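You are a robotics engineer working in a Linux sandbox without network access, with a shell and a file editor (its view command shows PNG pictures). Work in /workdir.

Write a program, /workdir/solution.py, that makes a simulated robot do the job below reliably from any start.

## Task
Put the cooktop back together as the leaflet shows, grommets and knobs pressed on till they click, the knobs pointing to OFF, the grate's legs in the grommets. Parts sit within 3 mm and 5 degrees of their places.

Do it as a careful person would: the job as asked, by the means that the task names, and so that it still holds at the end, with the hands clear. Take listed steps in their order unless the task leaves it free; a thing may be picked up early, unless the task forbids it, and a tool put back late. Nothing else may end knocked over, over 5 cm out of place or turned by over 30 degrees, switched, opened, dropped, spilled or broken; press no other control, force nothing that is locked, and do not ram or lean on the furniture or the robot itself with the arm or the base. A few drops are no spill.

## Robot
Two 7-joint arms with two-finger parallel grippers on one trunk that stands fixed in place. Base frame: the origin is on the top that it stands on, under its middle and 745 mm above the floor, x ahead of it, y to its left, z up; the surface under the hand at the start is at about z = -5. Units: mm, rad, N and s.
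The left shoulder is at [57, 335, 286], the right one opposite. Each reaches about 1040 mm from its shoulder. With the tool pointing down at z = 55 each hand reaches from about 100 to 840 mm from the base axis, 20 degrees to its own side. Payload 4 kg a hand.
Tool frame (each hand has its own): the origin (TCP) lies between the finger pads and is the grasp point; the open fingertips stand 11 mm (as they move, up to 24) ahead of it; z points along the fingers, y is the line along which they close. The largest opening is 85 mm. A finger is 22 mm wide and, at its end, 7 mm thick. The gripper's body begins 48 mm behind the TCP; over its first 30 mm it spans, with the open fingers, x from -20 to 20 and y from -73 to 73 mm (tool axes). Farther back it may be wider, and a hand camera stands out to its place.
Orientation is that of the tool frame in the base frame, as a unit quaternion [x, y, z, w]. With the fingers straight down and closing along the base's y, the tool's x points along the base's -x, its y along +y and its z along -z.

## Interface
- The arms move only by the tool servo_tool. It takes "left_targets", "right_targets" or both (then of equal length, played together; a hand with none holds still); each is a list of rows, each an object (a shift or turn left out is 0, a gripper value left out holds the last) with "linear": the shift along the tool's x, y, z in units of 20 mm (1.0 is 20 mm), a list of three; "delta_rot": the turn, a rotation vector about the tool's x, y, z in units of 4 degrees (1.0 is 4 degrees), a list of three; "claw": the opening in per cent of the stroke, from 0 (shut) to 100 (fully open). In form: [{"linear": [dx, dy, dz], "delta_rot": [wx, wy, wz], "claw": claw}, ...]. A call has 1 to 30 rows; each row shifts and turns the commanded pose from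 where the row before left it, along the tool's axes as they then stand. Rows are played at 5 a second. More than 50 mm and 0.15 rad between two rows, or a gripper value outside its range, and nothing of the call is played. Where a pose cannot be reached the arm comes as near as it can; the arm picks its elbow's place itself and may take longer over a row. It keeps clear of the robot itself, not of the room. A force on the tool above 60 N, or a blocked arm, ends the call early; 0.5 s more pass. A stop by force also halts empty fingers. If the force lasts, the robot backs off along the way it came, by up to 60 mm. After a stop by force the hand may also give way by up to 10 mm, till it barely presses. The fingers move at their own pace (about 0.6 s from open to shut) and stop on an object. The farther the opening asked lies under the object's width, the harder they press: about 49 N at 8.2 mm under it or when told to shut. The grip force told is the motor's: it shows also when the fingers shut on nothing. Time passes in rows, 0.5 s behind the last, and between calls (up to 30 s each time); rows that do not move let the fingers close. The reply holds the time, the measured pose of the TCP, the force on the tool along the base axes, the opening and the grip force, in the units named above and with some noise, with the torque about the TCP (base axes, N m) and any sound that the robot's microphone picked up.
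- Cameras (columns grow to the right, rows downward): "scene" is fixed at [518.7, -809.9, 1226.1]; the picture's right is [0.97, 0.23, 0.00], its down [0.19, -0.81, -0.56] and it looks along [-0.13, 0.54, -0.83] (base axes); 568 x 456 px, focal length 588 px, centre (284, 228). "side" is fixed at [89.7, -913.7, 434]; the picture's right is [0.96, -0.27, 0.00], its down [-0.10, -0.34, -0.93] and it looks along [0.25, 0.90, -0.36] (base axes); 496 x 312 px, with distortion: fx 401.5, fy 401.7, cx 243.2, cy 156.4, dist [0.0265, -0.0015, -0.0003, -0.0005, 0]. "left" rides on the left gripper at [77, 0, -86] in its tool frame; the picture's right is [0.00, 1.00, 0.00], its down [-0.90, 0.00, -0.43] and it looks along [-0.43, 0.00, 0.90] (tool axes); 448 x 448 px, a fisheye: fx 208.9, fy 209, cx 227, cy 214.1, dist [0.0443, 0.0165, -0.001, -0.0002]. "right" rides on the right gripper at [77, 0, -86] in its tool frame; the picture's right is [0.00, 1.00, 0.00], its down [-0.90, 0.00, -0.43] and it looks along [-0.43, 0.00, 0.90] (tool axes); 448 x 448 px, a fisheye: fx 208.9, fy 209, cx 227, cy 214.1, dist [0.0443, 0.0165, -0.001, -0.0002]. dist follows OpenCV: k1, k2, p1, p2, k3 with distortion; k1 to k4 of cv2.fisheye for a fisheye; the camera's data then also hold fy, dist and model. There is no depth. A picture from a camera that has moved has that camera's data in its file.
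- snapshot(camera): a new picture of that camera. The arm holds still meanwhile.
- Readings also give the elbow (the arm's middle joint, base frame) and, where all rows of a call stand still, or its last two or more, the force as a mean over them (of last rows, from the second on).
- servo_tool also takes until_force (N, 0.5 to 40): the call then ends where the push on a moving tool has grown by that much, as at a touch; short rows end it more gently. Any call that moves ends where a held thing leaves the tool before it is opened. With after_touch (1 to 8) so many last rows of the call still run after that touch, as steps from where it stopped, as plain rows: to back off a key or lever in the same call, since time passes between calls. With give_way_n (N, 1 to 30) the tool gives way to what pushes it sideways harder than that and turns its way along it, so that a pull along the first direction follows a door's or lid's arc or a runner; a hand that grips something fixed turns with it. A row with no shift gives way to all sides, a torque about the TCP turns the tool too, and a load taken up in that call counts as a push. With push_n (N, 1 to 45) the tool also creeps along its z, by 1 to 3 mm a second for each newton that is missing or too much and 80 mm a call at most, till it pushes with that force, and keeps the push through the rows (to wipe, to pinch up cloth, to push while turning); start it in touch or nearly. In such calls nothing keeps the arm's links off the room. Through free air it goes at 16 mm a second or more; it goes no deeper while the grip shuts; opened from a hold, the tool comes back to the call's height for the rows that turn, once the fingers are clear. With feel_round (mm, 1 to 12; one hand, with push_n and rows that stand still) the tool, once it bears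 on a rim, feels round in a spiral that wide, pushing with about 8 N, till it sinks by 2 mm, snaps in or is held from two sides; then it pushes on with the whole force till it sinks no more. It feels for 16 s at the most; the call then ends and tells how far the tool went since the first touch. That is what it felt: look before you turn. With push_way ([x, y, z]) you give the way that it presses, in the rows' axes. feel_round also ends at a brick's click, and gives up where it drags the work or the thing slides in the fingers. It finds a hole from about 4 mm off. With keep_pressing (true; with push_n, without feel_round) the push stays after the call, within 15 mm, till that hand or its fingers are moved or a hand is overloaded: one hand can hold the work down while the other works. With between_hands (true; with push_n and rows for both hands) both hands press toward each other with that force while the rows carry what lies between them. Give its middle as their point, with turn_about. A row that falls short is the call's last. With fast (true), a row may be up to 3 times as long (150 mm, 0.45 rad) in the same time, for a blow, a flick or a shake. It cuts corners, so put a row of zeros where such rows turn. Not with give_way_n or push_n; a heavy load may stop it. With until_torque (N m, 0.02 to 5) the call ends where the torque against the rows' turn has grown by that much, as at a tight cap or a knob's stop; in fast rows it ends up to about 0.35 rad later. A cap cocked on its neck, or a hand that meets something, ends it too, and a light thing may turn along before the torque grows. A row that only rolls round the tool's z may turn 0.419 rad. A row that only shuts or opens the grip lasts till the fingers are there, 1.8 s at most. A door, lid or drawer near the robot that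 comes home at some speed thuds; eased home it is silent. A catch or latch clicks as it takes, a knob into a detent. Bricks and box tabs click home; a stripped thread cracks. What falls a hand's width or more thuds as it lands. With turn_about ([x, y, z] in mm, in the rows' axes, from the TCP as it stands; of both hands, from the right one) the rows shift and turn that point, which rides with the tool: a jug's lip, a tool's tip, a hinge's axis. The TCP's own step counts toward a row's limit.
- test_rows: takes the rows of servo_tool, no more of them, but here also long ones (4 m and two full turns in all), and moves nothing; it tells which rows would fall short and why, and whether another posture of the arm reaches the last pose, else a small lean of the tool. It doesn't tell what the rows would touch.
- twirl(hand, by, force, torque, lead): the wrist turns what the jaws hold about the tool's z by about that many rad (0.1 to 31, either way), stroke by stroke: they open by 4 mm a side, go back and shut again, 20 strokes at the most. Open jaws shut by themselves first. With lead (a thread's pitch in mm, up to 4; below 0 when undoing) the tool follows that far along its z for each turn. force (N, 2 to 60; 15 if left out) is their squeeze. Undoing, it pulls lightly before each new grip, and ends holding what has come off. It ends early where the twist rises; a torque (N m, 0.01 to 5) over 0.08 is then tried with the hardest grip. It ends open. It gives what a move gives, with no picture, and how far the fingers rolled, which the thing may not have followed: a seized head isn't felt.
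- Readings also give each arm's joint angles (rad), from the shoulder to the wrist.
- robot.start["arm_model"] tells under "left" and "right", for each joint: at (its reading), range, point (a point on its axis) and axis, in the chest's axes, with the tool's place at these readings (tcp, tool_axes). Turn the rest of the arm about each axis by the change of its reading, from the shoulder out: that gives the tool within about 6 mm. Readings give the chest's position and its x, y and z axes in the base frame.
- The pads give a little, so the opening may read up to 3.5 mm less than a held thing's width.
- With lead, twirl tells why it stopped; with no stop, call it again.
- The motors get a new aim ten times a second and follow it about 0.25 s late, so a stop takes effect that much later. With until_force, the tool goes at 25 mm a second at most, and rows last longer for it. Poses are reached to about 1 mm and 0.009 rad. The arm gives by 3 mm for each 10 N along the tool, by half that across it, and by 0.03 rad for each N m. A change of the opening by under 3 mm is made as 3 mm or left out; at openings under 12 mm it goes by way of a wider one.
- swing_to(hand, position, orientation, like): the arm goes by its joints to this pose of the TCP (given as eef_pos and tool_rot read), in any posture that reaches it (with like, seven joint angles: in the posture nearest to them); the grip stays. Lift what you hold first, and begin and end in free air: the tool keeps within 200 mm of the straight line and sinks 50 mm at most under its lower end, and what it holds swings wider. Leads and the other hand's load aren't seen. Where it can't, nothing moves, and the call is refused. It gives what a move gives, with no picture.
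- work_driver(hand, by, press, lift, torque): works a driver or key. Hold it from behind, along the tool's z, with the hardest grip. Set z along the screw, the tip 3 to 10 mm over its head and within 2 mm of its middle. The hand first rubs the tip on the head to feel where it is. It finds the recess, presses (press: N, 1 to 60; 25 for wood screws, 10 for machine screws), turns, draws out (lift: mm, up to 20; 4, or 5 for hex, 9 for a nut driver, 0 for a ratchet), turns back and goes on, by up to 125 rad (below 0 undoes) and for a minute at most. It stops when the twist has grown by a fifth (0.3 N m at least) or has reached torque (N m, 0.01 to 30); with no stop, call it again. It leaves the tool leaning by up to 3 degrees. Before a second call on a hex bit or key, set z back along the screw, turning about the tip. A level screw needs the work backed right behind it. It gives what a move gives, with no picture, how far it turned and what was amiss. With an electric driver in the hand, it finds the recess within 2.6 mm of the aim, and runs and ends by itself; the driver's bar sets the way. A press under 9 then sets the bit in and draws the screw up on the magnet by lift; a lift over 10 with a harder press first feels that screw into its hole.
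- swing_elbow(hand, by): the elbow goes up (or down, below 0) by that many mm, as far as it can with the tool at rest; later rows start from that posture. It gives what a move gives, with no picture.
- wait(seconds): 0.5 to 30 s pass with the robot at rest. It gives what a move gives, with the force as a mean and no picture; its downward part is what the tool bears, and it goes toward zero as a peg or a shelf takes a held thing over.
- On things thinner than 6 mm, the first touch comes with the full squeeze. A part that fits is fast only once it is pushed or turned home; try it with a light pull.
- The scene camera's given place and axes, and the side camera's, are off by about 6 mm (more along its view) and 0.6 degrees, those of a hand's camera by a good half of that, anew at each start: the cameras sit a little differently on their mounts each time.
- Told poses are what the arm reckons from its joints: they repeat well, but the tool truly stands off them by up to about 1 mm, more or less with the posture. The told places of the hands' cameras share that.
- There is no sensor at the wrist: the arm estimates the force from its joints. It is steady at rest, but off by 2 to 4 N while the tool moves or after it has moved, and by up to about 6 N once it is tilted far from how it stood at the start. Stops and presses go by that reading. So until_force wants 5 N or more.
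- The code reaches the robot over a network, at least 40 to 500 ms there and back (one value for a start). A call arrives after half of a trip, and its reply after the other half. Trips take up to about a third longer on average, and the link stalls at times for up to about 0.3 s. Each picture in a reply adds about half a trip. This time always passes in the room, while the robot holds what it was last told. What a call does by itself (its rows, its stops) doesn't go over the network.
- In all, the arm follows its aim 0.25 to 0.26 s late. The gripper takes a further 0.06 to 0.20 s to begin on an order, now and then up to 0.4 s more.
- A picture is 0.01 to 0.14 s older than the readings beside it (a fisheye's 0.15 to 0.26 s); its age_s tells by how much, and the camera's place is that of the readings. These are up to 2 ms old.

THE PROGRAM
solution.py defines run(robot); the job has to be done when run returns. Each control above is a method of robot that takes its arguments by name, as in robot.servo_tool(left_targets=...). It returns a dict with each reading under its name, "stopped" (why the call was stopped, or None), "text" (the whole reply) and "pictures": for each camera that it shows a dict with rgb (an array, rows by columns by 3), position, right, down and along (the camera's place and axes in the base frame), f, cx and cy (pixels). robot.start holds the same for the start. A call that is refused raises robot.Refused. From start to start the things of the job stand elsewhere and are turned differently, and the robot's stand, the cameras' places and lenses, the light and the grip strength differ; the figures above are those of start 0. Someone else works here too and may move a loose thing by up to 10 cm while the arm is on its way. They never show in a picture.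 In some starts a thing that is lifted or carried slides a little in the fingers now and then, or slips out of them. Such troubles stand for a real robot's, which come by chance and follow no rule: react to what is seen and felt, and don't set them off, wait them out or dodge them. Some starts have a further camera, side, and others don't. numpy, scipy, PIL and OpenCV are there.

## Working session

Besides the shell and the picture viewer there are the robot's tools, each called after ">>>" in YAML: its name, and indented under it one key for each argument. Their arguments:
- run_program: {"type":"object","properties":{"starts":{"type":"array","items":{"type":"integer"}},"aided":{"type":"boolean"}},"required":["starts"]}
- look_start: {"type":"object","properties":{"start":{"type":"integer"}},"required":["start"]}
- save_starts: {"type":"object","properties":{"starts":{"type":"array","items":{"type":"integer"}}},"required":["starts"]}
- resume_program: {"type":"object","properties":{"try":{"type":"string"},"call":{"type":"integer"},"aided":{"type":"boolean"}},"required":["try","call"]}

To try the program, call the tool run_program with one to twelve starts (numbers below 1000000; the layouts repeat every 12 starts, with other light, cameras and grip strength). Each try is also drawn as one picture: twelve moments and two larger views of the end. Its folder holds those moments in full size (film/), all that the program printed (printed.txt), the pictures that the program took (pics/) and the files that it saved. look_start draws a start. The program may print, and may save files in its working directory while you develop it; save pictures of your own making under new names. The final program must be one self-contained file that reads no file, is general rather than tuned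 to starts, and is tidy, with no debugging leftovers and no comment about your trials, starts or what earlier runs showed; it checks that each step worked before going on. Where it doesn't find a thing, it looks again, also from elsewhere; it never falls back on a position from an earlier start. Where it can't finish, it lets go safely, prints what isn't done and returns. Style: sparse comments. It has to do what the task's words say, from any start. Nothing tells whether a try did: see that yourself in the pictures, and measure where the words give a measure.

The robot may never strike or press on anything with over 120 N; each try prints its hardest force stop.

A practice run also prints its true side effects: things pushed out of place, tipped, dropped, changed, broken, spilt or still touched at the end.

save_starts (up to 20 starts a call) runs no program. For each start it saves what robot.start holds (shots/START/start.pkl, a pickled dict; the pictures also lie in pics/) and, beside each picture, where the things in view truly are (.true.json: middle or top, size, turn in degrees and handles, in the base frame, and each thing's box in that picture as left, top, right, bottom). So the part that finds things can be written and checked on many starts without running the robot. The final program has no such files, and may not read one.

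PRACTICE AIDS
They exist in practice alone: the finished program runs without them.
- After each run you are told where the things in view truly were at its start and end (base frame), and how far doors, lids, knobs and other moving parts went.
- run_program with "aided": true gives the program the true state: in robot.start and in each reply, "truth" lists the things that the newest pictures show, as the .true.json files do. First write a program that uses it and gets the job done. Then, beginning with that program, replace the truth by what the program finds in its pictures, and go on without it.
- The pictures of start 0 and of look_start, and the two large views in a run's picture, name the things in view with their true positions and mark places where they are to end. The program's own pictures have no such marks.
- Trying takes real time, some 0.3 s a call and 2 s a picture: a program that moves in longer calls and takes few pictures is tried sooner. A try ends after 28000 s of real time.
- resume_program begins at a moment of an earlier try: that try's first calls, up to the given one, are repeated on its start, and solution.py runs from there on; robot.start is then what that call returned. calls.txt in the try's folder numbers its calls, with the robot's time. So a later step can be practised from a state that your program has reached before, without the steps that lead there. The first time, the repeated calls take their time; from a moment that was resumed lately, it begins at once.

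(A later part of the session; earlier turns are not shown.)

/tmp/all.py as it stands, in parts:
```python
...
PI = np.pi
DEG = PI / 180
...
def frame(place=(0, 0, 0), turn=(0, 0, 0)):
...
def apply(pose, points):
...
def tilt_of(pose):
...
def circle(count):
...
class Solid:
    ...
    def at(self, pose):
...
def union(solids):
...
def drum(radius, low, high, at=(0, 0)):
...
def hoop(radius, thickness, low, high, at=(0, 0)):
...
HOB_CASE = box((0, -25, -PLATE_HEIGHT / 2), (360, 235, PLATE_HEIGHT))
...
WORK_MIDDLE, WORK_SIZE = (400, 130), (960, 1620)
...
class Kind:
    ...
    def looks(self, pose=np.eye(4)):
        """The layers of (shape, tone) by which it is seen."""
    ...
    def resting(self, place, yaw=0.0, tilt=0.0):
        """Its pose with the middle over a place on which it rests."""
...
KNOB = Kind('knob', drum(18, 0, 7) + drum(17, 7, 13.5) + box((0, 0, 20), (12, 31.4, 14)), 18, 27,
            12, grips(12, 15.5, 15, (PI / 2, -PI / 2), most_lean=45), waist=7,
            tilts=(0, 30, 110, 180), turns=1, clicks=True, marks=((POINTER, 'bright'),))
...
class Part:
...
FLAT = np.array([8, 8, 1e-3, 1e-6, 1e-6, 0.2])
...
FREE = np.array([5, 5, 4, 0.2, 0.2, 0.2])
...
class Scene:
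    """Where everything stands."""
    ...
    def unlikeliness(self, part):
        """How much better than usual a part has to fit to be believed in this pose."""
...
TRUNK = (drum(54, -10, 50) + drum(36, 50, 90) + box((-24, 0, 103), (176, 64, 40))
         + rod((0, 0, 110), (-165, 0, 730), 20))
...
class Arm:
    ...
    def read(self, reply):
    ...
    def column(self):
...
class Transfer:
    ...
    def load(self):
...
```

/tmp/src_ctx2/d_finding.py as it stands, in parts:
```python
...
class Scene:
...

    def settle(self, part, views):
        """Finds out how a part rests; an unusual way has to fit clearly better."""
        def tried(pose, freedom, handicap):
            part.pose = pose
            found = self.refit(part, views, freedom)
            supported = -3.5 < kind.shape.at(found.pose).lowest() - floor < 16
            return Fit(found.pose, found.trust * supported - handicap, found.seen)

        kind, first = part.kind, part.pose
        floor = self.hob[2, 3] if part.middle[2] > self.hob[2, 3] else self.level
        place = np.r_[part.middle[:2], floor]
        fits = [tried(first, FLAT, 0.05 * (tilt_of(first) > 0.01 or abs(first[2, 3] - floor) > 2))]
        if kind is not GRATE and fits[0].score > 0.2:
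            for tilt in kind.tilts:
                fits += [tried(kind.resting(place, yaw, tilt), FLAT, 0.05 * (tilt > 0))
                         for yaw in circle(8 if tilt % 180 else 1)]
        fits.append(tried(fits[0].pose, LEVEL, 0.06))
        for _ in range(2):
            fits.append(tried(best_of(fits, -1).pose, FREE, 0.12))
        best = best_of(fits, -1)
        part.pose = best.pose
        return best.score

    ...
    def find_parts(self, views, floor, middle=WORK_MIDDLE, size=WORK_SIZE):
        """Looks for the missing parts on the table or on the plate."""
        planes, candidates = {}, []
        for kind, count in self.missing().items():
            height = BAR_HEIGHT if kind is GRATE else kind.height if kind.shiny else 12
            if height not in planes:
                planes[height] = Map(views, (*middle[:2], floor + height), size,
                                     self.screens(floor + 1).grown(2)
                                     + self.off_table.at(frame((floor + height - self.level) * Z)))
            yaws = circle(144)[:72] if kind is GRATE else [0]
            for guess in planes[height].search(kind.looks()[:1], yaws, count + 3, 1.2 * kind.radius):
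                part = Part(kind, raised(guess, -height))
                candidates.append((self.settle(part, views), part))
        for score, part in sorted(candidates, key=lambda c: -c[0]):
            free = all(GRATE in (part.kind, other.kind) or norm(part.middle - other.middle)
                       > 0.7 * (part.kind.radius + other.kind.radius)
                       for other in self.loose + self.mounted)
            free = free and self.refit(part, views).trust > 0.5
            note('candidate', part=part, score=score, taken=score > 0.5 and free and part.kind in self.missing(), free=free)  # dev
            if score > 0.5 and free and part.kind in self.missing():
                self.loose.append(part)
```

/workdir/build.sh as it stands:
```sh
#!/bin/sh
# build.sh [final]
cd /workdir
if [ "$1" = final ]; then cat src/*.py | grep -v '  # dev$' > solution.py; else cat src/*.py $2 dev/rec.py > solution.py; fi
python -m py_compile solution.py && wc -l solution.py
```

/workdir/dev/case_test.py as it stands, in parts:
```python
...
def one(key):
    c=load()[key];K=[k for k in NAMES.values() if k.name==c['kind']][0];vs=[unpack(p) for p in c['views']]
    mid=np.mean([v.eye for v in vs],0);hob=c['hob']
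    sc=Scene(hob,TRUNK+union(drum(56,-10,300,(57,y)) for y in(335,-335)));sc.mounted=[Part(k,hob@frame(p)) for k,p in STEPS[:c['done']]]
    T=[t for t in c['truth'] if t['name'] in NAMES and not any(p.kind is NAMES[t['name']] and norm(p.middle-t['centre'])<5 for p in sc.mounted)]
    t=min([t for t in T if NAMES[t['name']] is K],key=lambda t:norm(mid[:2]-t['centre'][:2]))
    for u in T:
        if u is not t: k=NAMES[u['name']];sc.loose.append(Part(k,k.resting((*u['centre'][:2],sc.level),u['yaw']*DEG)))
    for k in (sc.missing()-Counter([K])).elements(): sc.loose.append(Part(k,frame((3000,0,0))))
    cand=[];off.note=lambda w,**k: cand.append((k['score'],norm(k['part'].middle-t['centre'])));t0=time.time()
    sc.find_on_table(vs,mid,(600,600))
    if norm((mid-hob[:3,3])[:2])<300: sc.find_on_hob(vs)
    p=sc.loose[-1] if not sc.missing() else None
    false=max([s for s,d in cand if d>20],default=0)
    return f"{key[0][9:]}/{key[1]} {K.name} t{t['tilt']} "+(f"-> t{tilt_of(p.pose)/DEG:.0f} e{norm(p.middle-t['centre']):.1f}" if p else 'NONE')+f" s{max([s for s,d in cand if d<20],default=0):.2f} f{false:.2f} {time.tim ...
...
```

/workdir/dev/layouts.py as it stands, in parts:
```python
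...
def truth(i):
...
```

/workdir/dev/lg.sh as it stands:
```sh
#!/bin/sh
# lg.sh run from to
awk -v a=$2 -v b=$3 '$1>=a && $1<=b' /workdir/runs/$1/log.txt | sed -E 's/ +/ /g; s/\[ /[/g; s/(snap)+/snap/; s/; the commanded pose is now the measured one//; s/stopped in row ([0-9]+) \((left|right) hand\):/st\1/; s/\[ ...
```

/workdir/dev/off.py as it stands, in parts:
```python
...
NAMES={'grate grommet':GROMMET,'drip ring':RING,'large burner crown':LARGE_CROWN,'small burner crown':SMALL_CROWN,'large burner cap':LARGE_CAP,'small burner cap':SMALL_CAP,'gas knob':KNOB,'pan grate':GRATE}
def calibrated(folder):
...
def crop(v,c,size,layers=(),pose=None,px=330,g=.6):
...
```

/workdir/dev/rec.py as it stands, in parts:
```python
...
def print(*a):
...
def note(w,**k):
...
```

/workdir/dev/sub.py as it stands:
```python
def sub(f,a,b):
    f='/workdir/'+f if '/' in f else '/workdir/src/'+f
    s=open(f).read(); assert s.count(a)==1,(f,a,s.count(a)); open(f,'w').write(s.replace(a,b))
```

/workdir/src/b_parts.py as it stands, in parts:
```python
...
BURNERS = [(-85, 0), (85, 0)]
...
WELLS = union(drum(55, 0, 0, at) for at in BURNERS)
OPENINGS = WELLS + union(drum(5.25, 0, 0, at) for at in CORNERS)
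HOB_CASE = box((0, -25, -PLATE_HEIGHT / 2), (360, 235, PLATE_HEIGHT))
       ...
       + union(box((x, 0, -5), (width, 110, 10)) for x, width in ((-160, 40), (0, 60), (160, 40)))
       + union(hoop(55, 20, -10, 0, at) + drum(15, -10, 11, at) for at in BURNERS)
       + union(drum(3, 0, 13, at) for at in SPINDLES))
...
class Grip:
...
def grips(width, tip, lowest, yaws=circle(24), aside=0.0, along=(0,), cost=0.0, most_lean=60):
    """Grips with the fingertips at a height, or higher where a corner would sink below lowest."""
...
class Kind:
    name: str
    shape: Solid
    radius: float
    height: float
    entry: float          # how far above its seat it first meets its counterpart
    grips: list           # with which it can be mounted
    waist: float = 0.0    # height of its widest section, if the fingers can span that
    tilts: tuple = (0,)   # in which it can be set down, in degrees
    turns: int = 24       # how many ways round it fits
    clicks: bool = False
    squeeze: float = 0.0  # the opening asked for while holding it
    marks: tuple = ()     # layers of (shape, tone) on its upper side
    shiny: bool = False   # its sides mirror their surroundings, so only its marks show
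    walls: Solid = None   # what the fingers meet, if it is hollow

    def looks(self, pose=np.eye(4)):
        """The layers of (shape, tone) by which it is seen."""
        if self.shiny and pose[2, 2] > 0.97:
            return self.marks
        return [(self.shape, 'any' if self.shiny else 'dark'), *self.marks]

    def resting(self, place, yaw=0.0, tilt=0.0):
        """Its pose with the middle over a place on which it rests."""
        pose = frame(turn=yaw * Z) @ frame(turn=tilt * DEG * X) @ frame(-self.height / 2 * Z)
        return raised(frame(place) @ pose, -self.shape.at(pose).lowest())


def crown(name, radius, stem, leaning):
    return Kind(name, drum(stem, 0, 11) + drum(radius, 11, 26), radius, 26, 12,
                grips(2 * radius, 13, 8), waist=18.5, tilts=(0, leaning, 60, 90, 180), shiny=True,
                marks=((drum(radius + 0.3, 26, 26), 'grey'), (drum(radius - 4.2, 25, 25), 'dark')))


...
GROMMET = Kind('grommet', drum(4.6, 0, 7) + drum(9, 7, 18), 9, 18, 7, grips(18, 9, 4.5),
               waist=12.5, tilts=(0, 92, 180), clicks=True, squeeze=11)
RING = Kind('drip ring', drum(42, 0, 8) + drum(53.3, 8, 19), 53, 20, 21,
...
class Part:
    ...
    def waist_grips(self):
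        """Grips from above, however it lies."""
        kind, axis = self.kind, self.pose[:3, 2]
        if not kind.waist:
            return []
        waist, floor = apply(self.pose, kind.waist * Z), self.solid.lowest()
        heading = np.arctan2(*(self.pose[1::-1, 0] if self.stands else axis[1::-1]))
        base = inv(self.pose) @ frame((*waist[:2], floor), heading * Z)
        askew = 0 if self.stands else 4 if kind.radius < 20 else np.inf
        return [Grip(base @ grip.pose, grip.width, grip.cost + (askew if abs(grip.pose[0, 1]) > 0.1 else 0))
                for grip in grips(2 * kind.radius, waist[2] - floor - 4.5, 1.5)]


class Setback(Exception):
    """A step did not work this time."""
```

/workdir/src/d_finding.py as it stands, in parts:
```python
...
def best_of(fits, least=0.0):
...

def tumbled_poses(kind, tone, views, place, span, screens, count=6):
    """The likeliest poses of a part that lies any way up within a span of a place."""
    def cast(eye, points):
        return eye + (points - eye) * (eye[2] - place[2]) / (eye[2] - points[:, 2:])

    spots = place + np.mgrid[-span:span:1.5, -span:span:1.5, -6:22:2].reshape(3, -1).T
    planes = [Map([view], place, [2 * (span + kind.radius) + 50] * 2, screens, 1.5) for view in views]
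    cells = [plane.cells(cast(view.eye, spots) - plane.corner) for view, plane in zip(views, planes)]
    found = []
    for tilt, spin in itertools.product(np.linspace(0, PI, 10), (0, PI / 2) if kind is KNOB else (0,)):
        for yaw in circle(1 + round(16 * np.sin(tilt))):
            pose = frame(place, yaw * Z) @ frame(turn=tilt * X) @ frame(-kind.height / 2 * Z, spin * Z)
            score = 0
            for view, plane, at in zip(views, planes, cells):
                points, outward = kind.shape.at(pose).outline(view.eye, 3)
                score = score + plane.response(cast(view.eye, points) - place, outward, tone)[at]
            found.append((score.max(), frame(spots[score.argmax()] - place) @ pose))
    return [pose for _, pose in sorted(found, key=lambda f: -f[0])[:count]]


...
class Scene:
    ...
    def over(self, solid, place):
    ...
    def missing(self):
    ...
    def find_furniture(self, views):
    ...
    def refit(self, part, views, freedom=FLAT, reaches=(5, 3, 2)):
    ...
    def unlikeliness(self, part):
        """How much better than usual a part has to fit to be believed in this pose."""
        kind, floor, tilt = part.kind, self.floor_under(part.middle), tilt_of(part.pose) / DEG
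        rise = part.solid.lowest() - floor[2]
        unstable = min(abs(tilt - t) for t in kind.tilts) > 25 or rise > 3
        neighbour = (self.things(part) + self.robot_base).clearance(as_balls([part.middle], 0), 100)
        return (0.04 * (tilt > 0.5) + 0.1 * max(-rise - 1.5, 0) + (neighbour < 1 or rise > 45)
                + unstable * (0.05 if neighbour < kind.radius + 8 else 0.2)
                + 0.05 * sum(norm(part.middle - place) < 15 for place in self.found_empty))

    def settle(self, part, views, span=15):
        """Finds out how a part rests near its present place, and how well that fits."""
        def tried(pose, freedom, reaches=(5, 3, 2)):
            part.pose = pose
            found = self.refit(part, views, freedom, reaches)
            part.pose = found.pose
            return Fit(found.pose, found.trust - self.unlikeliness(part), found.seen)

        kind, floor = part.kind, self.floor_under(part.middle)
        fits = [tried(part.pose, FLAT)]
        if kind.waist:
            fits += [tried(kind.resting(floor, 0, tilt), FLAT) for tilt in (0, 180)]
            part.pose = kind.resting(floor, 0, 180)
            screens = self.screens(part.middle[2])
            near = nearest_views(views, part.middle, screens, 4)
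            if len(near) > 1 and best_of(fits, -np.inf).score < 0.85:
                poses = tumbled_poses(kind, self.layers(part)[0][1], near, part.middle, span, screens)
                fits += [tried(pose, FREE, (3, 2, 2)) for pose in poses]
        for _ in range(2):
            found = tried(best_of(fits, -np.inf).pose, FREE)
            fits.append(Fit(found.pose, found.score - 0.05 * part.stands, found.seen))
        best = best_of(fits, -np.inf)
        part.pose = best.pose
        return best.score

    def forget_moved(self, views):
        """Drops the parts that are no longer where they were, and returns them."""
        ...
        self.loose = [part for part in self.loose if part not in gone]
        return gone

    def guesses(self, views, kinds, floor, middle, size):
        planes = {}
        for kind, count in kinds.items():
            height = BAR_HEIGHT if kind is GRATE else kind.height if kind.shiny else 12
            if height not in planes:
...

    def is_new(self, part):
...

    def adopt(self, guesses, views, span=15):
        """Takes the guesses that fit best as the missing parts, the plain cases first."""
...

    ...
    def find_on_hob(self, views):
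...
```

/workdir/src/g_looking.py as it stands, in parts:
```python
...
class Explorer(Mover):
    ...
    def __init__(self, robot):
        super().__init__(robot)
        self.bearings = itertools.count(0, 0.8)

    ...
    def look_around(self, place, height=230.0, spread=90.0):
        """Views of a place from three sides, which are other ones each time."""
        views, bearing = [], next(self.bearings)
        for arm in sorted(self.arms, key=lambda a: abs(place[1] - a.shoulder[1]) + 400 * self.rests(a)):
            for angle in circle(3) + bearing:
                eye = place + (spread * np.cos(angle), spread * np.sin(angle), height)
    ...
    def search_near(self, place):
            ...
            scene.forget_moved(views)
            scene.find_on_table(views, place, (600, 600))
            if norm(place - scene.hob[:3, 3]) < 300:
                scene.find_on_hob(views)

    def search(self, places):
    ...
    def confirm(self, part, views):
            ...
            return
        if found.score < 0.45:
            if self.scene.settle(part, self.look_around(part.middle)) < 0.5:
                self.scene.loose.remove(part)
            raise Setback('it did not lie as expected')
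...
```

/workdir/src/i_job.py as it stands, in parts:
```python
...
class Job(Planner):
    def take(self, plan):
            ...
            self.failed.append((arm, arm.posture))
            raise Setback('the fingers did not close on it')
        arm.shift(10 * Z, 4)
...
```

```bash
cd /workdir/dev && cat > t.py <<'E'
from case_test import *
orig=off.tumbled_poses
def tp(kind,tone,views,place,span,screens,count=6):
    P=orig(kind,tone,views,place,span,screens,count)
    print('tumbled',place,tone,len(views),[(round(tilt_of(p)/DEG),np.round(Part(kind,p).middle).tolist()) for p in P]);return P
off.tumbled_poses=tp
ou=Scene.unlikeliness
orf=Scene.refit
def rf(self,part,views,freedom=FLAT,reaches=(5,3,2)):
    f=orf(self,part,views,freedom,reaches);q=Part(part.kind,f.pose)
    if f.score>.45: print('  refit',round(tilt_of(part.pose)/DEG),'->',round(tilt_of(f.pose)/DEG),q.middle,'%.2f %.2f'%(f.score,f.seen),'unl %.2f'%self.unlikeliness(q))
    return f
Scene.refit=rf
for k in load():
    if str(k[1]) in sys.argv[1:]: print(one(k))
E
python t.py 332 314
```

```text
  refit 0 -> 0 [486.94 112.63   5.18] 0.50 0.52 unl 1.00
  refit 0 -> 0 [ 443.52 -171.52    5.18] 0.57 1.73 unl 0.00
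  refit 0 -> 0 [ 443.52 -171.52    5.18] 0.57 1.73 unl 0.00
  refit 0 -> 0 [ 443.52 -171.52    5.18] 0.57 1.73 unl 0.00
  refit 180 -> 180 [ 442.3  -170.73    5.18] 0.49 1.67 unl 0.04
tumbled [ 444.14 -173.15    5.18] any 3 [(180, [444.0, -175.0, 19.0]), (140, [444.0, -170.0, 19.0]), (160, [444.0, -176.0, 19.0]), (140, [441.0, -169.0, 23.0]), (160, [446.0, -167.0, 23.0]), (160, [444.0, -173.0, 19.0])]
  refit 180 -> 176 [ 442.99 -170.86   19.49] 0.56 1.74 unl 0.09
  refit 140 -> 133 [ 443.54 -166.71   17.15] 0.59 1.69 unl 0.09
  refit 160 -> 176 [ 443.53 -170.93   11.55] 0.54 1.71 unl 0.09
  refit 140 -> 132 [ 441.08 -166.33   17.7 ] 0.55 1.67 unl 0.09
  refit 160 -> 158 [ 445.56 -165.98   19.15] 0.67 1.48 unl 0.09
  refit 160 -> 162 [ 443.17 -170.51   17.63] 0.62 1.78 unl 0.09
  refit 158 -> 155 [ 445.82 -165.99   20.42] 0.75 1.01 unl 0.09
  refit 155 -> 155 [ 445.88 -165.97   20.4 ] 0.75 0.99 unl 0.09
13/314 small crown t27 -> t155 e17.5 s0.66 f0.00 1s
  refit 0 -> 0 [607.08 389.15   3.03] 0.65 3.00 unl 0.00
  refit 0 -> 0 [700.47 204.85   3.03] 0.56 0.95 unl 0.00
  refit 0 -> 0 [607.08 389.15   3.03] 0.65 3.00 unl 0.00
  refit 0 -> 0 [607.08 389.15   3.03] 0.65 3.00 unl 0.00
  refit 180 -> 180 [607.36 388.9    3.03] 0.67 3.00 unl 0.04
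tumbled [606.6  388.81   3.03] dark 3 [(20, [608.0, 390.0, -3.0]), (160, [607.0, 390.0, 1.0]), (180, [608.0, 389.0, 1.0]), (20, [608.0, 389.0, -3.0]), (160, [607.0, 389.0, 1.0]), (160, [608.0, 389.0, 1.0])]
  refit 20 -> 23 [608.11 391.3    0.89] 0.67 3.00 unl 0.21
  refit 160 -> 155 [606.6  390.77   4.55] 0.70 3.00 unl 0.04
  refit 180 -> 177 [607.1  389.18   6.34] 0.70 3.00 unl 0.04
  refit 20 -> 24 [608.62 388.82  -1.66] 0.69 3.00 unl 0.46
  refit 160 -> 171 [606.8  390.01   6.6 ] 0.64 3.00 unl 0.04
  refit 160 -> 143 [607.21 388.2    4.67] 0.76 3.00 unl 0.28
  refit 177 -> 175 [606.99 389.13   6.21] 0.69 3.00 unl 0.04
  refit 177 -> 175 [606.99 389.13   6.21] 0.69 3.00 unl 0.04
14/332 grommet t90 -> t177 e3.5 s0.66 f0.00 0s
```

```bash
cd /workdir/dev && python - <<'E'
from sub import sub
sub('d_finding.py','''def tumbled_poses(kind, tone, views, place, span, screens, count=6):
    """The likeliest poses of a part that lies any way up within a span of a place."""''','''def tumbled_poses(kind, tone, views, place, span, screens):
    """For each tilt, the likeliest poses of a part that lies within a span of a place."""''')
sub('d_finding.py','''    found = []
    for tilt, spin in itertools.product(np.linspace(0, PI, 10), (0, PI / 2) if kind is KNOB else (0,)):
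        for yaw in circle(1 + round(16 * np.sin(tilt))):
''','''    for tilt in np.linspace(0, PI, 11):
        found = []
        for yaw, spin in itertools.product(circle(1 + round(16 * np.sin(tilt))),
                                           (0, PI / 2) if kind is KNOB else (0,)):
''')
sub('d_finding.py','''    return [pose for _, pose in sorted(found, key=lambda f: -f[0])[:count]]''','''        yield from (pose for _, pose in sorted(found, key=lambda f: f[0])[-2:])''')
sub('d_finding.py','''            fits += [tried(kind.resting(floor, 0, tilt), FLAT) for tilt in (0, 180)]
''','''            fits += [tried(kind.resting(floor, yaw, tilt), FLAT)
                     for tilt in kind.tilts for yaw in circle(8 if tilt % 180 else 1)]
''')
E
time python case_test.py
```

```text
12/233 drip ring t0 -> t0 e0.9 s0.80 f0.14 0s | 12/409 small cap t0 -> t0 e0.7 s0.86 f0.00 1s | 12/522 knob t0 -> t0 e1.1 s0.94 f0.29 11s | 13/314 small crown t27 -> t31 e1.1 s0.82 f0.00 2s | 13/510 knob t128 -> t128 e1.0 s0.90 f0.32 4s | 14/118 grommet t90 -> t92 e0.6 s0.89 f0.24 2s | 14/272 grommet t56 -> t156 e5.9 s0.74 f0.00 1s | 14/332 grommet t90 -> t93 e0.5 s0.88 f0.00 0s | 14/577 grate t0 -> t0 e0.5 s0.90 f0.00 1s | 15/117 grommet t0 -> t0 e0.8 s0.65 f0.62 2s | 15/145 grommet t90 -> t91 e0.5 s0.90 f0.76 14s | 15/447 large crown t34 -> t35 e1.1 s0.72 f0.36 4s | 15/476 large crown t90 -> t91 e0.5 s0.74 f0.49 49s | 16/111 grommet t0 -> t0 e0.3 s0.95 f0.59 3s | 16/138 grommet t0 -> t88 e282.0 s0.00 f0.56 1s | 16/276 drip ring t0 -> t0 e0.5 s0.88 f0.00 0s | 16/362 large crown t35 -> t143 e11.2 s0.69 f0.37 45s | 19/82 grommet t90 -> t85 e2.0 s0.91 f0.00 0s | 19/171 grommet t90 -> t94 e1.7 s0.91 f0.00 0s | 19/244 grommet t90 -> t92 e1.0 s0.90 f0.18 1s | 19/277 grommet t90 -> t89 e0.7 s0.88 f0.37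 3s | 19/352 drip ring t0 -> t0 e0.6 s0.90 f0.00 0s | 19/380 drip ring t8 -> t7 e0.2 s0.58 f0.22 1s | 19/656 knob t0 -> t11 e324.3 s0.00 f0.54 9s | 20/86 grommet t0 -> t0 e0.8 s0.87 f0.45 1s | 20/147 grommet t0 -> t0 e1.3 s0.94 f0.00 0s | 20/274 drip ring t0 -> t0 e0.3 s0.78 f0.29 1s | 20/378 small crown t58 -> t60 e1.0 s0.68 f0.50 45s | 22/243 drip ring t9 -> t10 e0.7 s0.57 f0.00 0s | 22/355 large cap t180 -> t180 e1.5 s0.93 f0.00 1s | 22/569 knob t0 -> t0 e0.6 s0.90 f0.00 2s | 22/570 knob t0 -> t0 e0.6 s0.90 f0.00 2s
real	2m1.523s
user	3m24.426s
sys	0m0.333s
```

```bash
cd /workdir/dev && python - <<'E'
from sub import sub
s=open('/workdir/src/d_finding.py').read()
i=s.index('    def adopt(self')
s=s[:i]+'''    def adopt(self, guesses, views):
        """Takes the guesses that fit best as the missing parts, the plain cases first."""
        scores = {}
        for part in sorted(guesses, key=lambda guess: -self.refit(guess, views).trust):
            if self.is_new(part):
                scores[part] = self.settle(part, views)
                if scores[part] > 0.8 and self.is_new(part):
                    self.loose.append(part)
        for part in sorted(scores, key=scores.get, reverse=True):
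            if scores[part] > 0.52 and self.is_new(part):
                self.loose.append(part)
            note('candidate', part=part, score=scores[part], taken=part in self.loose)  # dev

    def find_on_table(self, views):
        self.adopt(self.guesses(views, self.level, WORK_MIDDLE, WORK_SIZE), views)

    def find_near(self, views, place):
        guesses = [*self.guesses(views, self.level, place, (600, 600))]
        if norm(place - self.hob[:3, 3]) < 300:
            spots = apply(self.hob, np.mgrid[-140:141:70, -105:60:78, :1].reshape(3, -1).T)
            guesses += self.guesses(views, self.hob[2, 3], self.hob[:3, 3], (500, 500))
            guesses += [Part(kind, frame(spot)) for kind in self.missing() if kind.waist for spot in spots]
        self.adopt(guesses, views)
'''
open('/workdir/src/d_finding.py','w').write(s)
sub('d_finding.py','def guesses(self, views, kinds, floor','def guesses(self, views, floor')
sub('d_finding.py','in kinds.items()','in self.missing().items()')
sub('d_finding.py','def settle(self, part, views, span=15)','def settle(self, part, views)')
sub('d_finding.py','''                poses = tumbled_poses(''','''                span = 45 if self.over(HOB_CASE, floor) else 15
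                poses = tumbled_poses(''')
sub('g_looking.py','''            scene.find_on_table(views, place, (600, 600))
            if norm(place - scene.hob[:3, 3]) < 300:
                scene.find_on_hob(views)
''','''            scene.find_near(views, place)
''')
sub('dev/case_test.py','''    sc.find_on_table(vs,mid,(600,600))
    if norm((mid-hob[:3,3])[:2])<300: sc.find_on_hob(vs)
''','''    sc.find_near(vs,np.r_[mid[:2],sc.level])
''')
sub('dev/case_test.py','''    false=max(''','''    if p and len(sys.argv)>1: cv2.imwrite(f'/workdir/view/case{key[1]}.png',np.hstack([crop(v,t['centre'],K.radius*4.5,K.looks(p.pose),p.pose) for v in vs])[...,::-1])
    false=max(''')
E
time python case_test.py 362 272 138 656 145 && cd ../view && python -c "
import cv2,numpy as np
cv2.imwrite('c.png',np.vstack([cv2.imread(f'case{n}.png') for n in (362,272)]))"
```

```text
14/272 grommet t56 -> t156 e5.9 s0.74 f0.28 4s | 15/145 grommet t90 -> t91 e0.5 s0.90 f0.76 2s | 16/138 grommet t0 -> t0 e0.7 s0.94 f0.00 1s | 16/362 large crown t35 -> t143 e11.2 s0.69 f0.37 43s | 19/656 knob t0 -> t0 e1.1 s0.89 f0.00 3s
real	0m46.987s
user	0m53.467s
sys	0m0.173s
```

View /workdir/view/c.png

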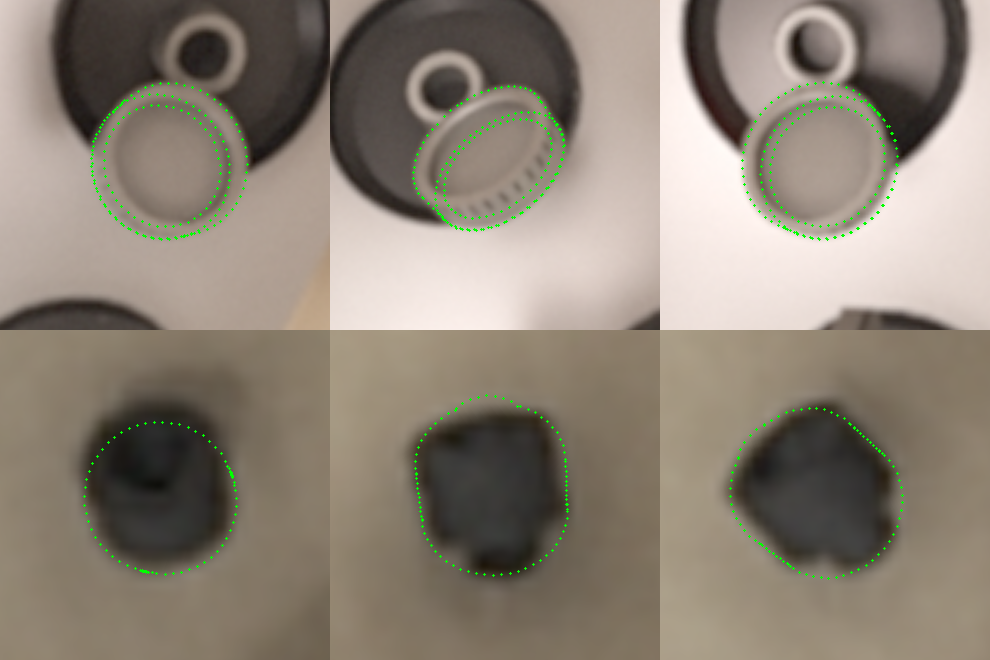

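```bash
cd /workdir/dev && python - <<'E'
from sub import sub
sub('b_parts.py','''    return Kind(name, drum(stem, 0, 11) + drum(radius, 11, 26), radius, 26, 12,
                grips(2 * radius, 13, 8), waist=18.5, tilts=(0, leaning, 60, 90, 180), shiny=True,
                marks=((drum(radius + 0.3, 26, 26), 'grey'), (drum(radius - 4.2, 25, 25), 'dark')))
''','''    marks = ((drum(radius + 0.3, 26, 26), 'grey'), (drum(radius - 4.2, 25, 25), 'dark'),
             (drum(stem, 0, 0).at(frame(turn=PI * X)), 'any'))
    return Kind(name, drum(stem, 0, 11) + drum(radius, 11, 26), radius, 26, 12,
                grips(2 * radius, 13, 8), waist=18.5, tilts=(0, leaning, 60, 90, 180),
                marks=marks, shiny=True)
''')
sub('b_parts.py',"tilts=(0, 92, 180)","tilts=(0, 56, 92, 180)")
sub('b_parts.py',"on its upper side","on its flat faces")
sub('d_finding.py','''        for _ in range(2):
            found = tried(best_of(fits, -np.inf).pose, FREE)
''','''                flip = frame(2 * kind.waist * Z, PI * X)
                fits.append(tried(best_of(fits, -np.inf).pose @ flip, FREE))
        for _ in range(2):
            found = tried(best_of(fits, -np.inf).pose, FREE)
''')
E
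time python case_test.py
```

```text
12/233 drip ring t0 -> t0 e0.9 s0.80 f0.14 1s | 12/409 small cap t0 -> t0 e0.7 s0.86 f0.00 1s | 12/522 knob t0 -> t0 e1.1 s0.94 f0.00 2s | 13/314 small crown t27 -> t31 e1.1 s0.82 f0.00 3s | 13/510 knob t128 -> t128 e1.0 s0.90 f0.46 14s | 14/118 grommet t90 -> t92 e0.6 s0.89 f0.00 0s | 14/272 grommet t56 -> t52 e1.0 s0.90 f0.00 0s | 14/332 grommet t90 -> t93 e0.5 s0.88 f0.00 0s | 14/577 grate t0 -> t0 e0.5 s0.90 f0.00 0s | 15/117 grommet t0 -> t6 e357.9 s0.65 f0.71 17s | 15/145 grommet t90 -> t91 e0.5 s0.90 f0.76 3s | 15/447 large crown t34 -> t35 e1.1 s0.72 f0.39 39s | 15/476 large crown t90 -> t90 e0.8 s0.73 f0.49 54s | 16/111 grommet t0 -> t0 e0.3 s0.95 f0.00 1s | 16/138 grommet t0 -> t0 e0.7 s0.94 f0.00 1s | 16/276 drip ring t0 -> t0 e0.5 s0.88 f0.00 0s | 16/362 large crown t35 -> t36 e0.6 s0.59 f0.49 50s | 19/82 grommet t90 -> t85 e2.0 s0.91 f0.75 2s | 19/171 grommet t90 -> t94 e1.7 s0.91 f0.00 0s | 19/244 grommet t90 -> t92 e1.0 s0.90 f0.00 0s | 19/277 grommet t90 -> t89 e0.7 s0.88 f0.00 0s | 19/352 drip ring t0 -> t0 e0.6 s0.90 f0.00 0s | 19/380 drip ring t8 -> t7 e0.2 s0.58 f0.22 1s | 19/656 knob t0 -> t0 e1.1 s0.89 f0.00 3s | 20/86 grommet t0 -> t0 e0.8 s0.87 f0.00 1s | 20/147 grommet t0 -> t0 e1.3 s0.94 f0.00 1s | 20/274 drip ring t0 -> t0 e0.3 s0.78 f0.29 1s | 20/378 small crown t58 -> t60 e1.0 s0.68 f0.57 51s | 22/243 drip ring t9 -> t10 e0.7 s0.57 f0.00 0s | 22/355 large cap t180 -> t180 e1.5 s0.93 f0.00 1s | 22/569 knob t0 -> t0 e0.6 s0.90 f0.00 2s | 22/570 knob t0 -> t0 e0.6 s0.90 f0.00 2s
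real	2m18.829s
user	4m12.204s
sys	0m0.350s
```

```bash
cd /workdir/dev && python - <<'E'
from sub import sub
sub('dev/case_test.py',"crop(v,t['centre'],","crop(v,p.middle,")
sub('dev/case_test.py',"    false=max(","    if len(sys.argv)>1: print([(round(s,2),np.round(apply(inv(hob),m)).tolist()) for s,m in where if s>.5])\n    false=max(")
sub('dev/case_test.py',"cand=[];off.note=lambda w,**k: ","cand=[];where=[];off.note=lambda w,**k: where.append((float(k['score']),k['part'].middle)) or ")
E
python case_test.py 117 145 82
```

```text
[(0.9, [-123.0, -71.0, 9.0]), (0.76, [-86.0, -2.0, 12.0]), (0.55, [77.0, -4.0, 16.0])]
[(0.91, [-307.0, 7.0, -36.0]), (0.75, [-87.0, 0.0, 14.0])]
[(0.71, [-195.0, -216.0, -21.0]), (0.68, [-85.0, 3.0, 16.0]), (0.65, [-44.0, 109.0, -36.0]), (0.63, [-84.0, 2.0, 17.0]), (0.62, [155.0, 305.0, -36.0]), (0.61, [-83.0, 1.0, 15.0]), (0.57, [79.0, 1.0, 12.0]), (0.57, [83.0, 6.0, 12.0]), (0.56, [-203.0, 191.0, -36.0]), (0.55, [164.0, 308.0, -36.0])]
15/117 grommet t0 -> t6 e357.9 s0.65 f0.71 19s | 15/145 grommet t90 -> t91 e0.5 s0.90 f0.76 3s | 19/82 grommet t90 -> t85 e2.0 s0.91 f0.75 2s
```

View /workdir/view/case117.png

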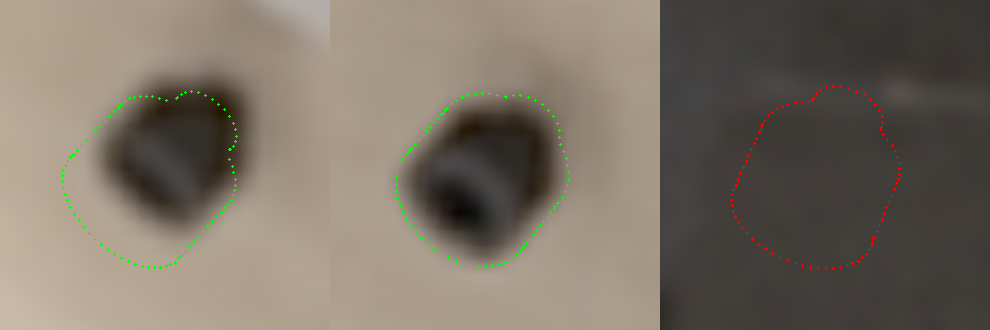

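```bash
cd /workdir && cat runs/01[2-6]_*/log.txt | grep -E " (pressed|pushed) " | awk '{k=$3; c=($0 ~ /snap|click/)?"click":"none"; n[k" "c]++} END{for(x in n) print x,n[x]}'; cat runs/01[2-6]_*/log.txt | grep -E " (pressed|pushed) " | grep -vE "snap|click" | cut -c1-150 | head; python dev/stats.py 015; grep -h "did not click" runs/01[2-6]_*/log.txt | head
```

```text
pressed click 88
pushed click 39
pressed none 31
 163   308 pressed w 0.0 g 30.6 F[-3.3 -7.5 24.3]   h 0.8 true[-0.2 -0.   0.6] tilt 1/0
 161   302 pressed w 0.0 g 35.7 F[-1.   3.9 25.2]   h 0.7 true[-0.6  0.7  0.7] tilt 0/0
  93   180 pressed w 0.0 g 37.1 F[-7.2  0.9 26.5]   h 1.3 true[ 0.2 -0.3  0.6] tilt 0/0
  92   181 pressed w 0.0 g 33.7 F[-5.5  1.4 24.7]   h 1.7 true[0.5 0.6 1.6] tilt 0/0
 122   220 pressed w 0.0 g 34.0 F[-4.8  5.5 25.6]   h 2.1 true[ 0.5 -0.4  2.1] tilt 1/0
 159   276 pressed w 0.0 g 34.7 F[-4.5  0.9 25.8]   h 1.3 true[-0.5  0.5  1.1] tilt 0/0
 150   300 pressed w 0.0 g 36.5 F[-5.4  1.7 26.3]   h 1.7 true[0.9 0.8 1.6] tilt 0/0
 154   276 pressed w 0.0 g 32.5 F[-7.1  5.3 25.1]   h 1.3 true[ 0.4 -0.1  1.3] tilt 0/0
 212   355 pressed w 0.0 g 33.3 F[-3.6 -1.2 26.1]   h 0.7 true[-0.1  0.   0.7] tilt 0/0
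 199   362 pressed w 0.0 g 40.0 F[-1.3 -0.7 24.9]   h 1.3 true[ 0.4 -0.4  1.1] tilt 0/0
grommet: confirm score n50 0.76/0.83/0.95/0.97/0.99 | confirm off n50 0.1/0.14/0.32/0.79/1.4 | w n74 13/13/14/14/14 | held score n49 0.33/0.5/0.69/0.77/0.88 | held off n49 0/0.1/0.41/0.92/1.7 | touch h n24 0.9/1.1/1.9/6.5/7.4 | pressed h n32 -0.4/0/0.55/1.5/2.1 | mounted score n24 0.8/0.84/0.93/0.97/0.98 | mounted off n24 0.1/0.14/0.48/1.2/2.8 | felt h n7 0.7/1.1/1.7/2.4/2.5
ring: confirm score n29 0.61/0.67/0.82/0.89/0.95 | confirm off n29 0/0.14/0.36/0.73/1.6 | w n38 2/2.8/3.9/4.2/4.2 | held score n24 0.23/0.31/0.64/0.87/0.89 | held off n24 0.49/0.61/1/2.3/3.2 | touch h n12 -0.8/0.23/0.9/1.3/2.3 | mounted score n12 0.41/0.43/0.56/0.6/0.6 | mounted off n12 0.22/0.33/0.97/1.5/1.7
crown: confirm score n35 0/0.21/0.76/0.88/0.94 | confirm off n35 0/0/0.41/1.4/1.9 | w n38 39/39/40/54/54 | held score n25 0.23/0.28/0.48/0.62/0.69 | held off n25 0.1/0.19/0.42/1.3/1.8 | touch h n12 -0.3/-0.18/0.25/0.5/0.5 | mounted score n12 0.82/0.82/0.86/0.91/0.93 | mounted off n12 0.14/0.32/0.81/1/2
cap: confirm score n24 0.76/0.78/0.9/0.95/0.96 | confirm off n24 0.1/0.2/0.42/0.76/1.2 | w n36 43/44/51/58/58 | held score n24 0.5/0.56/0.7/0.78/0.83 | held off n24 0.22/0.3/0.62/0.71/1 | touch h n12 -0.3/-0.19/0.1/0.39/0.4 | mounted score n13 0.35/0.47/0.68/0.8/0.81 | mounted off n13 0.32/0.45/0.92/1.7/2.1
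grate: confirm score n12 0.78/0.81/0.88/0.92/0.94 | confirm off n12 0.1/0.15/0.36/0.89/1.1 | w n18 5.4/5.4/5.6/5.7/5.7 | held score n12 0.72/0.74/0.82/0.86/0.9 | held off n12 0.32/0.33/0.55/1.2/3.6 | touch h n6 -0.7/-0.6/0.55/0.75/0.8 | mounted score n6 0.62/0.65/0.71/0.74/0.77 | mounted off n6 0.67/0.69/0.9/1/1.1
knob: confirm score n28 0.58/0.64/0.71/0.78/0.83 | confirm off n28 0.1/0.2/0.53/1.4/2 | w n40 12/12/12/14/35 | held score n26 0.33/0.62/0.68/0.77/0.82 | held off n26 0.22/0.3/0.54/0.85/2.4 | touch h n12 0.8/1.1/3.5/11/11 | pushed h n12 -0.4/-0.2/0.15/1.1/2.8 | mounted score n12 0.8/0.8/0.85/0.91/0.95 | mounted off n12 0.22/0.31/0.6/1.3/1.6 | felt h n6 1.4/1.4/1.6/3.5/4.9
```

```bash
cd /workdir && dev/lg.sh 016_start22 345 420 190
```

```text
 347 578 confirm fit 0.92/1.00 [-0.4 0.4 0. ]  true[-0.1 -0.2 0.9] tilt 0/0
 350 583 gripped w 56.7 g 40.4 F[-1.5 2.1 -1.6] true[0.3 0. -0.6] tilt 0/0
 354 588 held w 56.7 g 39.8 F[0.1 1.5 -3.5] true[-0. -0. -0.4] tilt 0/0
 355 591 >> swing_to None INJECTED
 355 591 recover w 0.0 g 32.7 F[-0.4 1.8 -1.9] INJECTED place=[388.4 -152.7 109.1]
 367 607 candidate large cap [420.2 -220.1 3. ] tilt 0 0.90 TAKEN
 367 607 !! Setback with the large cap: the right arm stopped on its way: INJECTED.
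 367 607 ===== large cap [420.2 -220.1 3. ] right yaw 60 lean 0 -> yaw 77 lean -0 open 74 cost 0.5
 371 612 confirm fit 0.99/1.00 [0.1 -0.2 0. ]  true[-0.3 0.3 4. ] tilt 180/0
 374 616 confirm fit 0.98/1.00 [0. 0.1 0. ]  true[-0.3 0.3 4. ] tilt 180/0
 377 622 gripped w 57.7 g 41.0 F[-1.9 1.8 0.8] true[0.9 0.4 -2.7] tilt 180/0
 381 626 held w 57.7 g 40.1 F[-0.7 2.1 -1.9] true[0.5 -0.5 -2.5] tilt 180/0
 385 631 held w 57.7 g 40.5 F[-0.2 1.1 -2.1] true[0. 0. -2.6] tilt 180/0
 385 631 hob 0.80/0.14 [-0.36, 0.14, 0.04] 0.04
 387 636 >> servo_tool None st10 the force on the tool changed by as much as was asked; the commanded pose now lies on the row's line, as far along as the tool got
 387 636 touch w 57.7 g 40.4 F[-0.4 2.3 -0.6] stopped in row 10 (right hand) h 4.2 true[0.7 0.4 -2.6] tilt 180/0
 388 653 felt w 57.7 g 40.7 F[2.2 2.6 4.7] h 3.3 true[0.7 0.2 -3.5] tilt 180/0
 393 659 mounted fit 0.26/1.00 [0.1 0.1 0. ] [0. -0. -1.6] true[-0.3 -1.5 6.9] tilt 180/0
 402 672 mounted fit 0.30/3.00 [-1.2 -0.3 0. ] [-0. -0. 0.3] true[-0.3 -1.5 6.9] tilt 180/0
```

```bash
cd /workdir/dev && python - <<'E'
from sub import sub
sub('b_parts.py','''        return [Grip(base @ grip.pose, grip.width, grip.cost + (askew if abs(grip.pose[0, 1]) > 0.1 else 0))
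                for grip in grips(2 * kind.radius, waist[2] - floor - 4.5, 1.5)]
''','''        return [Grip(base @ grip.pose, grip.width,
                     grip.cost + (askew if abs(grip.pose[0, 1]) > 0.1 else 0))
                for depth, cost in ((4.5, 0), (1.5, 1.5))
                for grip in grips(2 * kind.radius, waist[2] - floor - depth, 1.5, cost=cost)]
''')
sub('b_parts.py','''OPENINGS = WELLS''','''HUBS = union(drum(15, -10, 11, at) for at in BURNERS)
OPENINGS = WELLS''')
sub('b_parts.py','''union(hoop(55, 20, -10, 0, at) + drum(15, -10, 11, at) for at in BURNERS)''','''union(hoop(55, 20, -10, 0, at) for at in BURNERS) + HUBS''')
sub('d_finding.py','''                + 0.05 * sum(''','''                + 0.25 * (kind is GROMMET and self.over(HUBS, part.middle))
                + 0.05 * sum(''')
sub('g_looking.py','''        if found.score < 0.45:
''','''        if found.score < 0.45:
            self.scene.found_empty.append(part.middle)
''')
sub('d_finding.py','''        return gone
''','''        self.found_empty += [part.middle for part in gone]
        return gone
''')
sub('i_job.py','''            raise Setback('the fingers did not close on it')''','''            self.scene.found_empty.append(part.middle)
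            raise Setback('the fingers did not close on it')''')
sub('g_looking.py','from three sides','from four sides')
sub('g_looking.py','circle(3) + bearing','circle(4) + bearing')
sub('g_looking.py','itertools.count(0, 0.8)','itertools.count(0, 0.6)')
E
cat > survey_test.py <<'E'
from off import *
import off
def one(r):
    n=int(r.split('start')[1]);arms,V,hob=calibrated(r);T=layouts.truth(n);out=[r]
    N=int([l for l in open(f'/workdir/runs/{r}/log.txt') if ' explored ' in l][0].split()[0])
    def note(w,**k):
        if w=='candidate':
            p=k['part'];t=min((t for t in T if NAMES.get(t['name']) is p.kind),key=lambda t:norm(p.middle-t['centre']));d=norm(p.middle-t['centre'])
            if k['taken']: out.append(f"{p.kind.name[0]+p.kind.name[-2:]}{k['score']*100:.0f}"+(f" ERR {d:.1f} tilt {tilt_of(p.pose)/DEG:.0f}/{t['tilt']}" if d>2.5 or abs(tilt_of(p.pose)/DEG-t['tilt'])>5 else ''))
            elif k['score']>.5 and d>6: out.append(f"[{p.kind.name}{k['score']*100:.0f}]")
    off.note=note;V=[v for k,v in V.items() if k<=N];t0=time.time()
    sc=Scene(hob,TRUNK+union(a.column() for a in arms.values()));sc.find_furniture(V);sc.find_on_table(V)
    return ' '.join(out)+f" {[k.name for k in sc.missing()]} {time.time()-t0:.0f}s"
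if __name__=='__main__':
    from multiprocessing import Pool
    R=[f.split('/')[-1] for a in sys.argv[1:] for f in sorted(glob.glob(f'/workdir/runs/{a}*'))]
    print('\n'.join(Pool(2).map(one,R,1)))
E
time python survey_test.py 015 016
```

```text
multiprocessing.pool.RemoteTraceback: 
"""
Traceback (most recent call last):
  File "/workdir/dev/survey_test.py", line 12, in one
    sc=Scene(hob,TRUNK+union(a.column() for a in arms.values()));sc.find_furniture(V);sc.find_on_table(V)
                                                                                      ~~~~~~~~~~~~~~~~^^^
  File "/tmp/all.py", line 871, in find_on_table
    self.adopt(self.guesses(views, self.level, WORK_MIDDLE, WORK_SIZE), views)
    ~~~~~~~~~~^^^^^^^^^^^^^^^^^^^^^^^^^^^^^^^^^^^^^^^^^^^^^^^^^^^^^^^^^^^^^^^^
  File "/tmp/all.py", line 868, in adopt
    note('candidate', part=part, score=scores[part], taken=part in self.loose)  # dev
    ~~~~^^^^^^^^^^^^^^^^^^^^^^^^^^^^^^^^^^^^^^^^^^^^^^^^^^^^^^^^^^^^^^^^^^^^^^
  File "/workdir/dev/survey_test.py", line 8, in note
    p=k['part'];t=min((t for t in T if NAMES.get(t['name']) is p.kind),key=lambda t:norm(p.middle-t['centre']));d=norm(p.middle-t['centre'])
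                  ~~~^^^^^^^^^^^^^^^^^^^^^^^^^^^^^^^^^^^^^^^^^^^^^^^^^^^^^^^^^^^^^^^^^^^^^^^^^^^^^^^^^^^^^^^^^^
ValueError: min() iterable argument is empty
"""

The above exception was the direct cause of the following exception:

Traceback (most recent call last):
  File "/workdir/dev/survey_test.py", line 17, in <module>
    print('\n'.join(Pool(2).map(one,R,1)))
                    ~~~~~~~~~~~^^^^^^^^^
ValueError: min() iterable argument is empty

real	3m57.910s
user	7m38.621s
sys	0m6.273s
```

```bash
cd /workdir/dev && sed -i 's/T=layouts.truth(n);/T=[t for k,v in V.items() if k<75 for t in v.truth];/' survey_test.py && time python survey_test.py 016_start1; cd .. && ./build.sh
```

```text
016_start12 get95 dng94 get94 kob93 get93 sap92 lap91 gte91 dng90 kob90 get82 swn82 lwn70 [] 35s
016_start13 sap94 lap93 get93 get92 get92 gte92 dng90 get89 kob89 dng89 swn87 kob83 lwn80 [] 35s
016_start14 get97 sap96 dng94 lap93 dng93 get91 get91 kob91 gte90 get89 swn89 kob87 lwn86 [] 30s
016_start15 get97 get97 get97 get96 kob94 dng93 gte93 kob91 dng90 swn86 lap85 sap84 lwn81 [] 34s
016_start16 get97 dng96 get95 lap94 get93 get93 kob92 kob89 gte89 dng84 sap80 swn78 lwn64 [] 44s
016_start19 lap98 get96 get96 dng95 kob94 get93 sap93 kob91 gte91 dng90 get89 swn88 lwn83 [] 29s
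1681 solution.py
real	1m53.229s
user	3m31.621s
sys	0m3.262s
```

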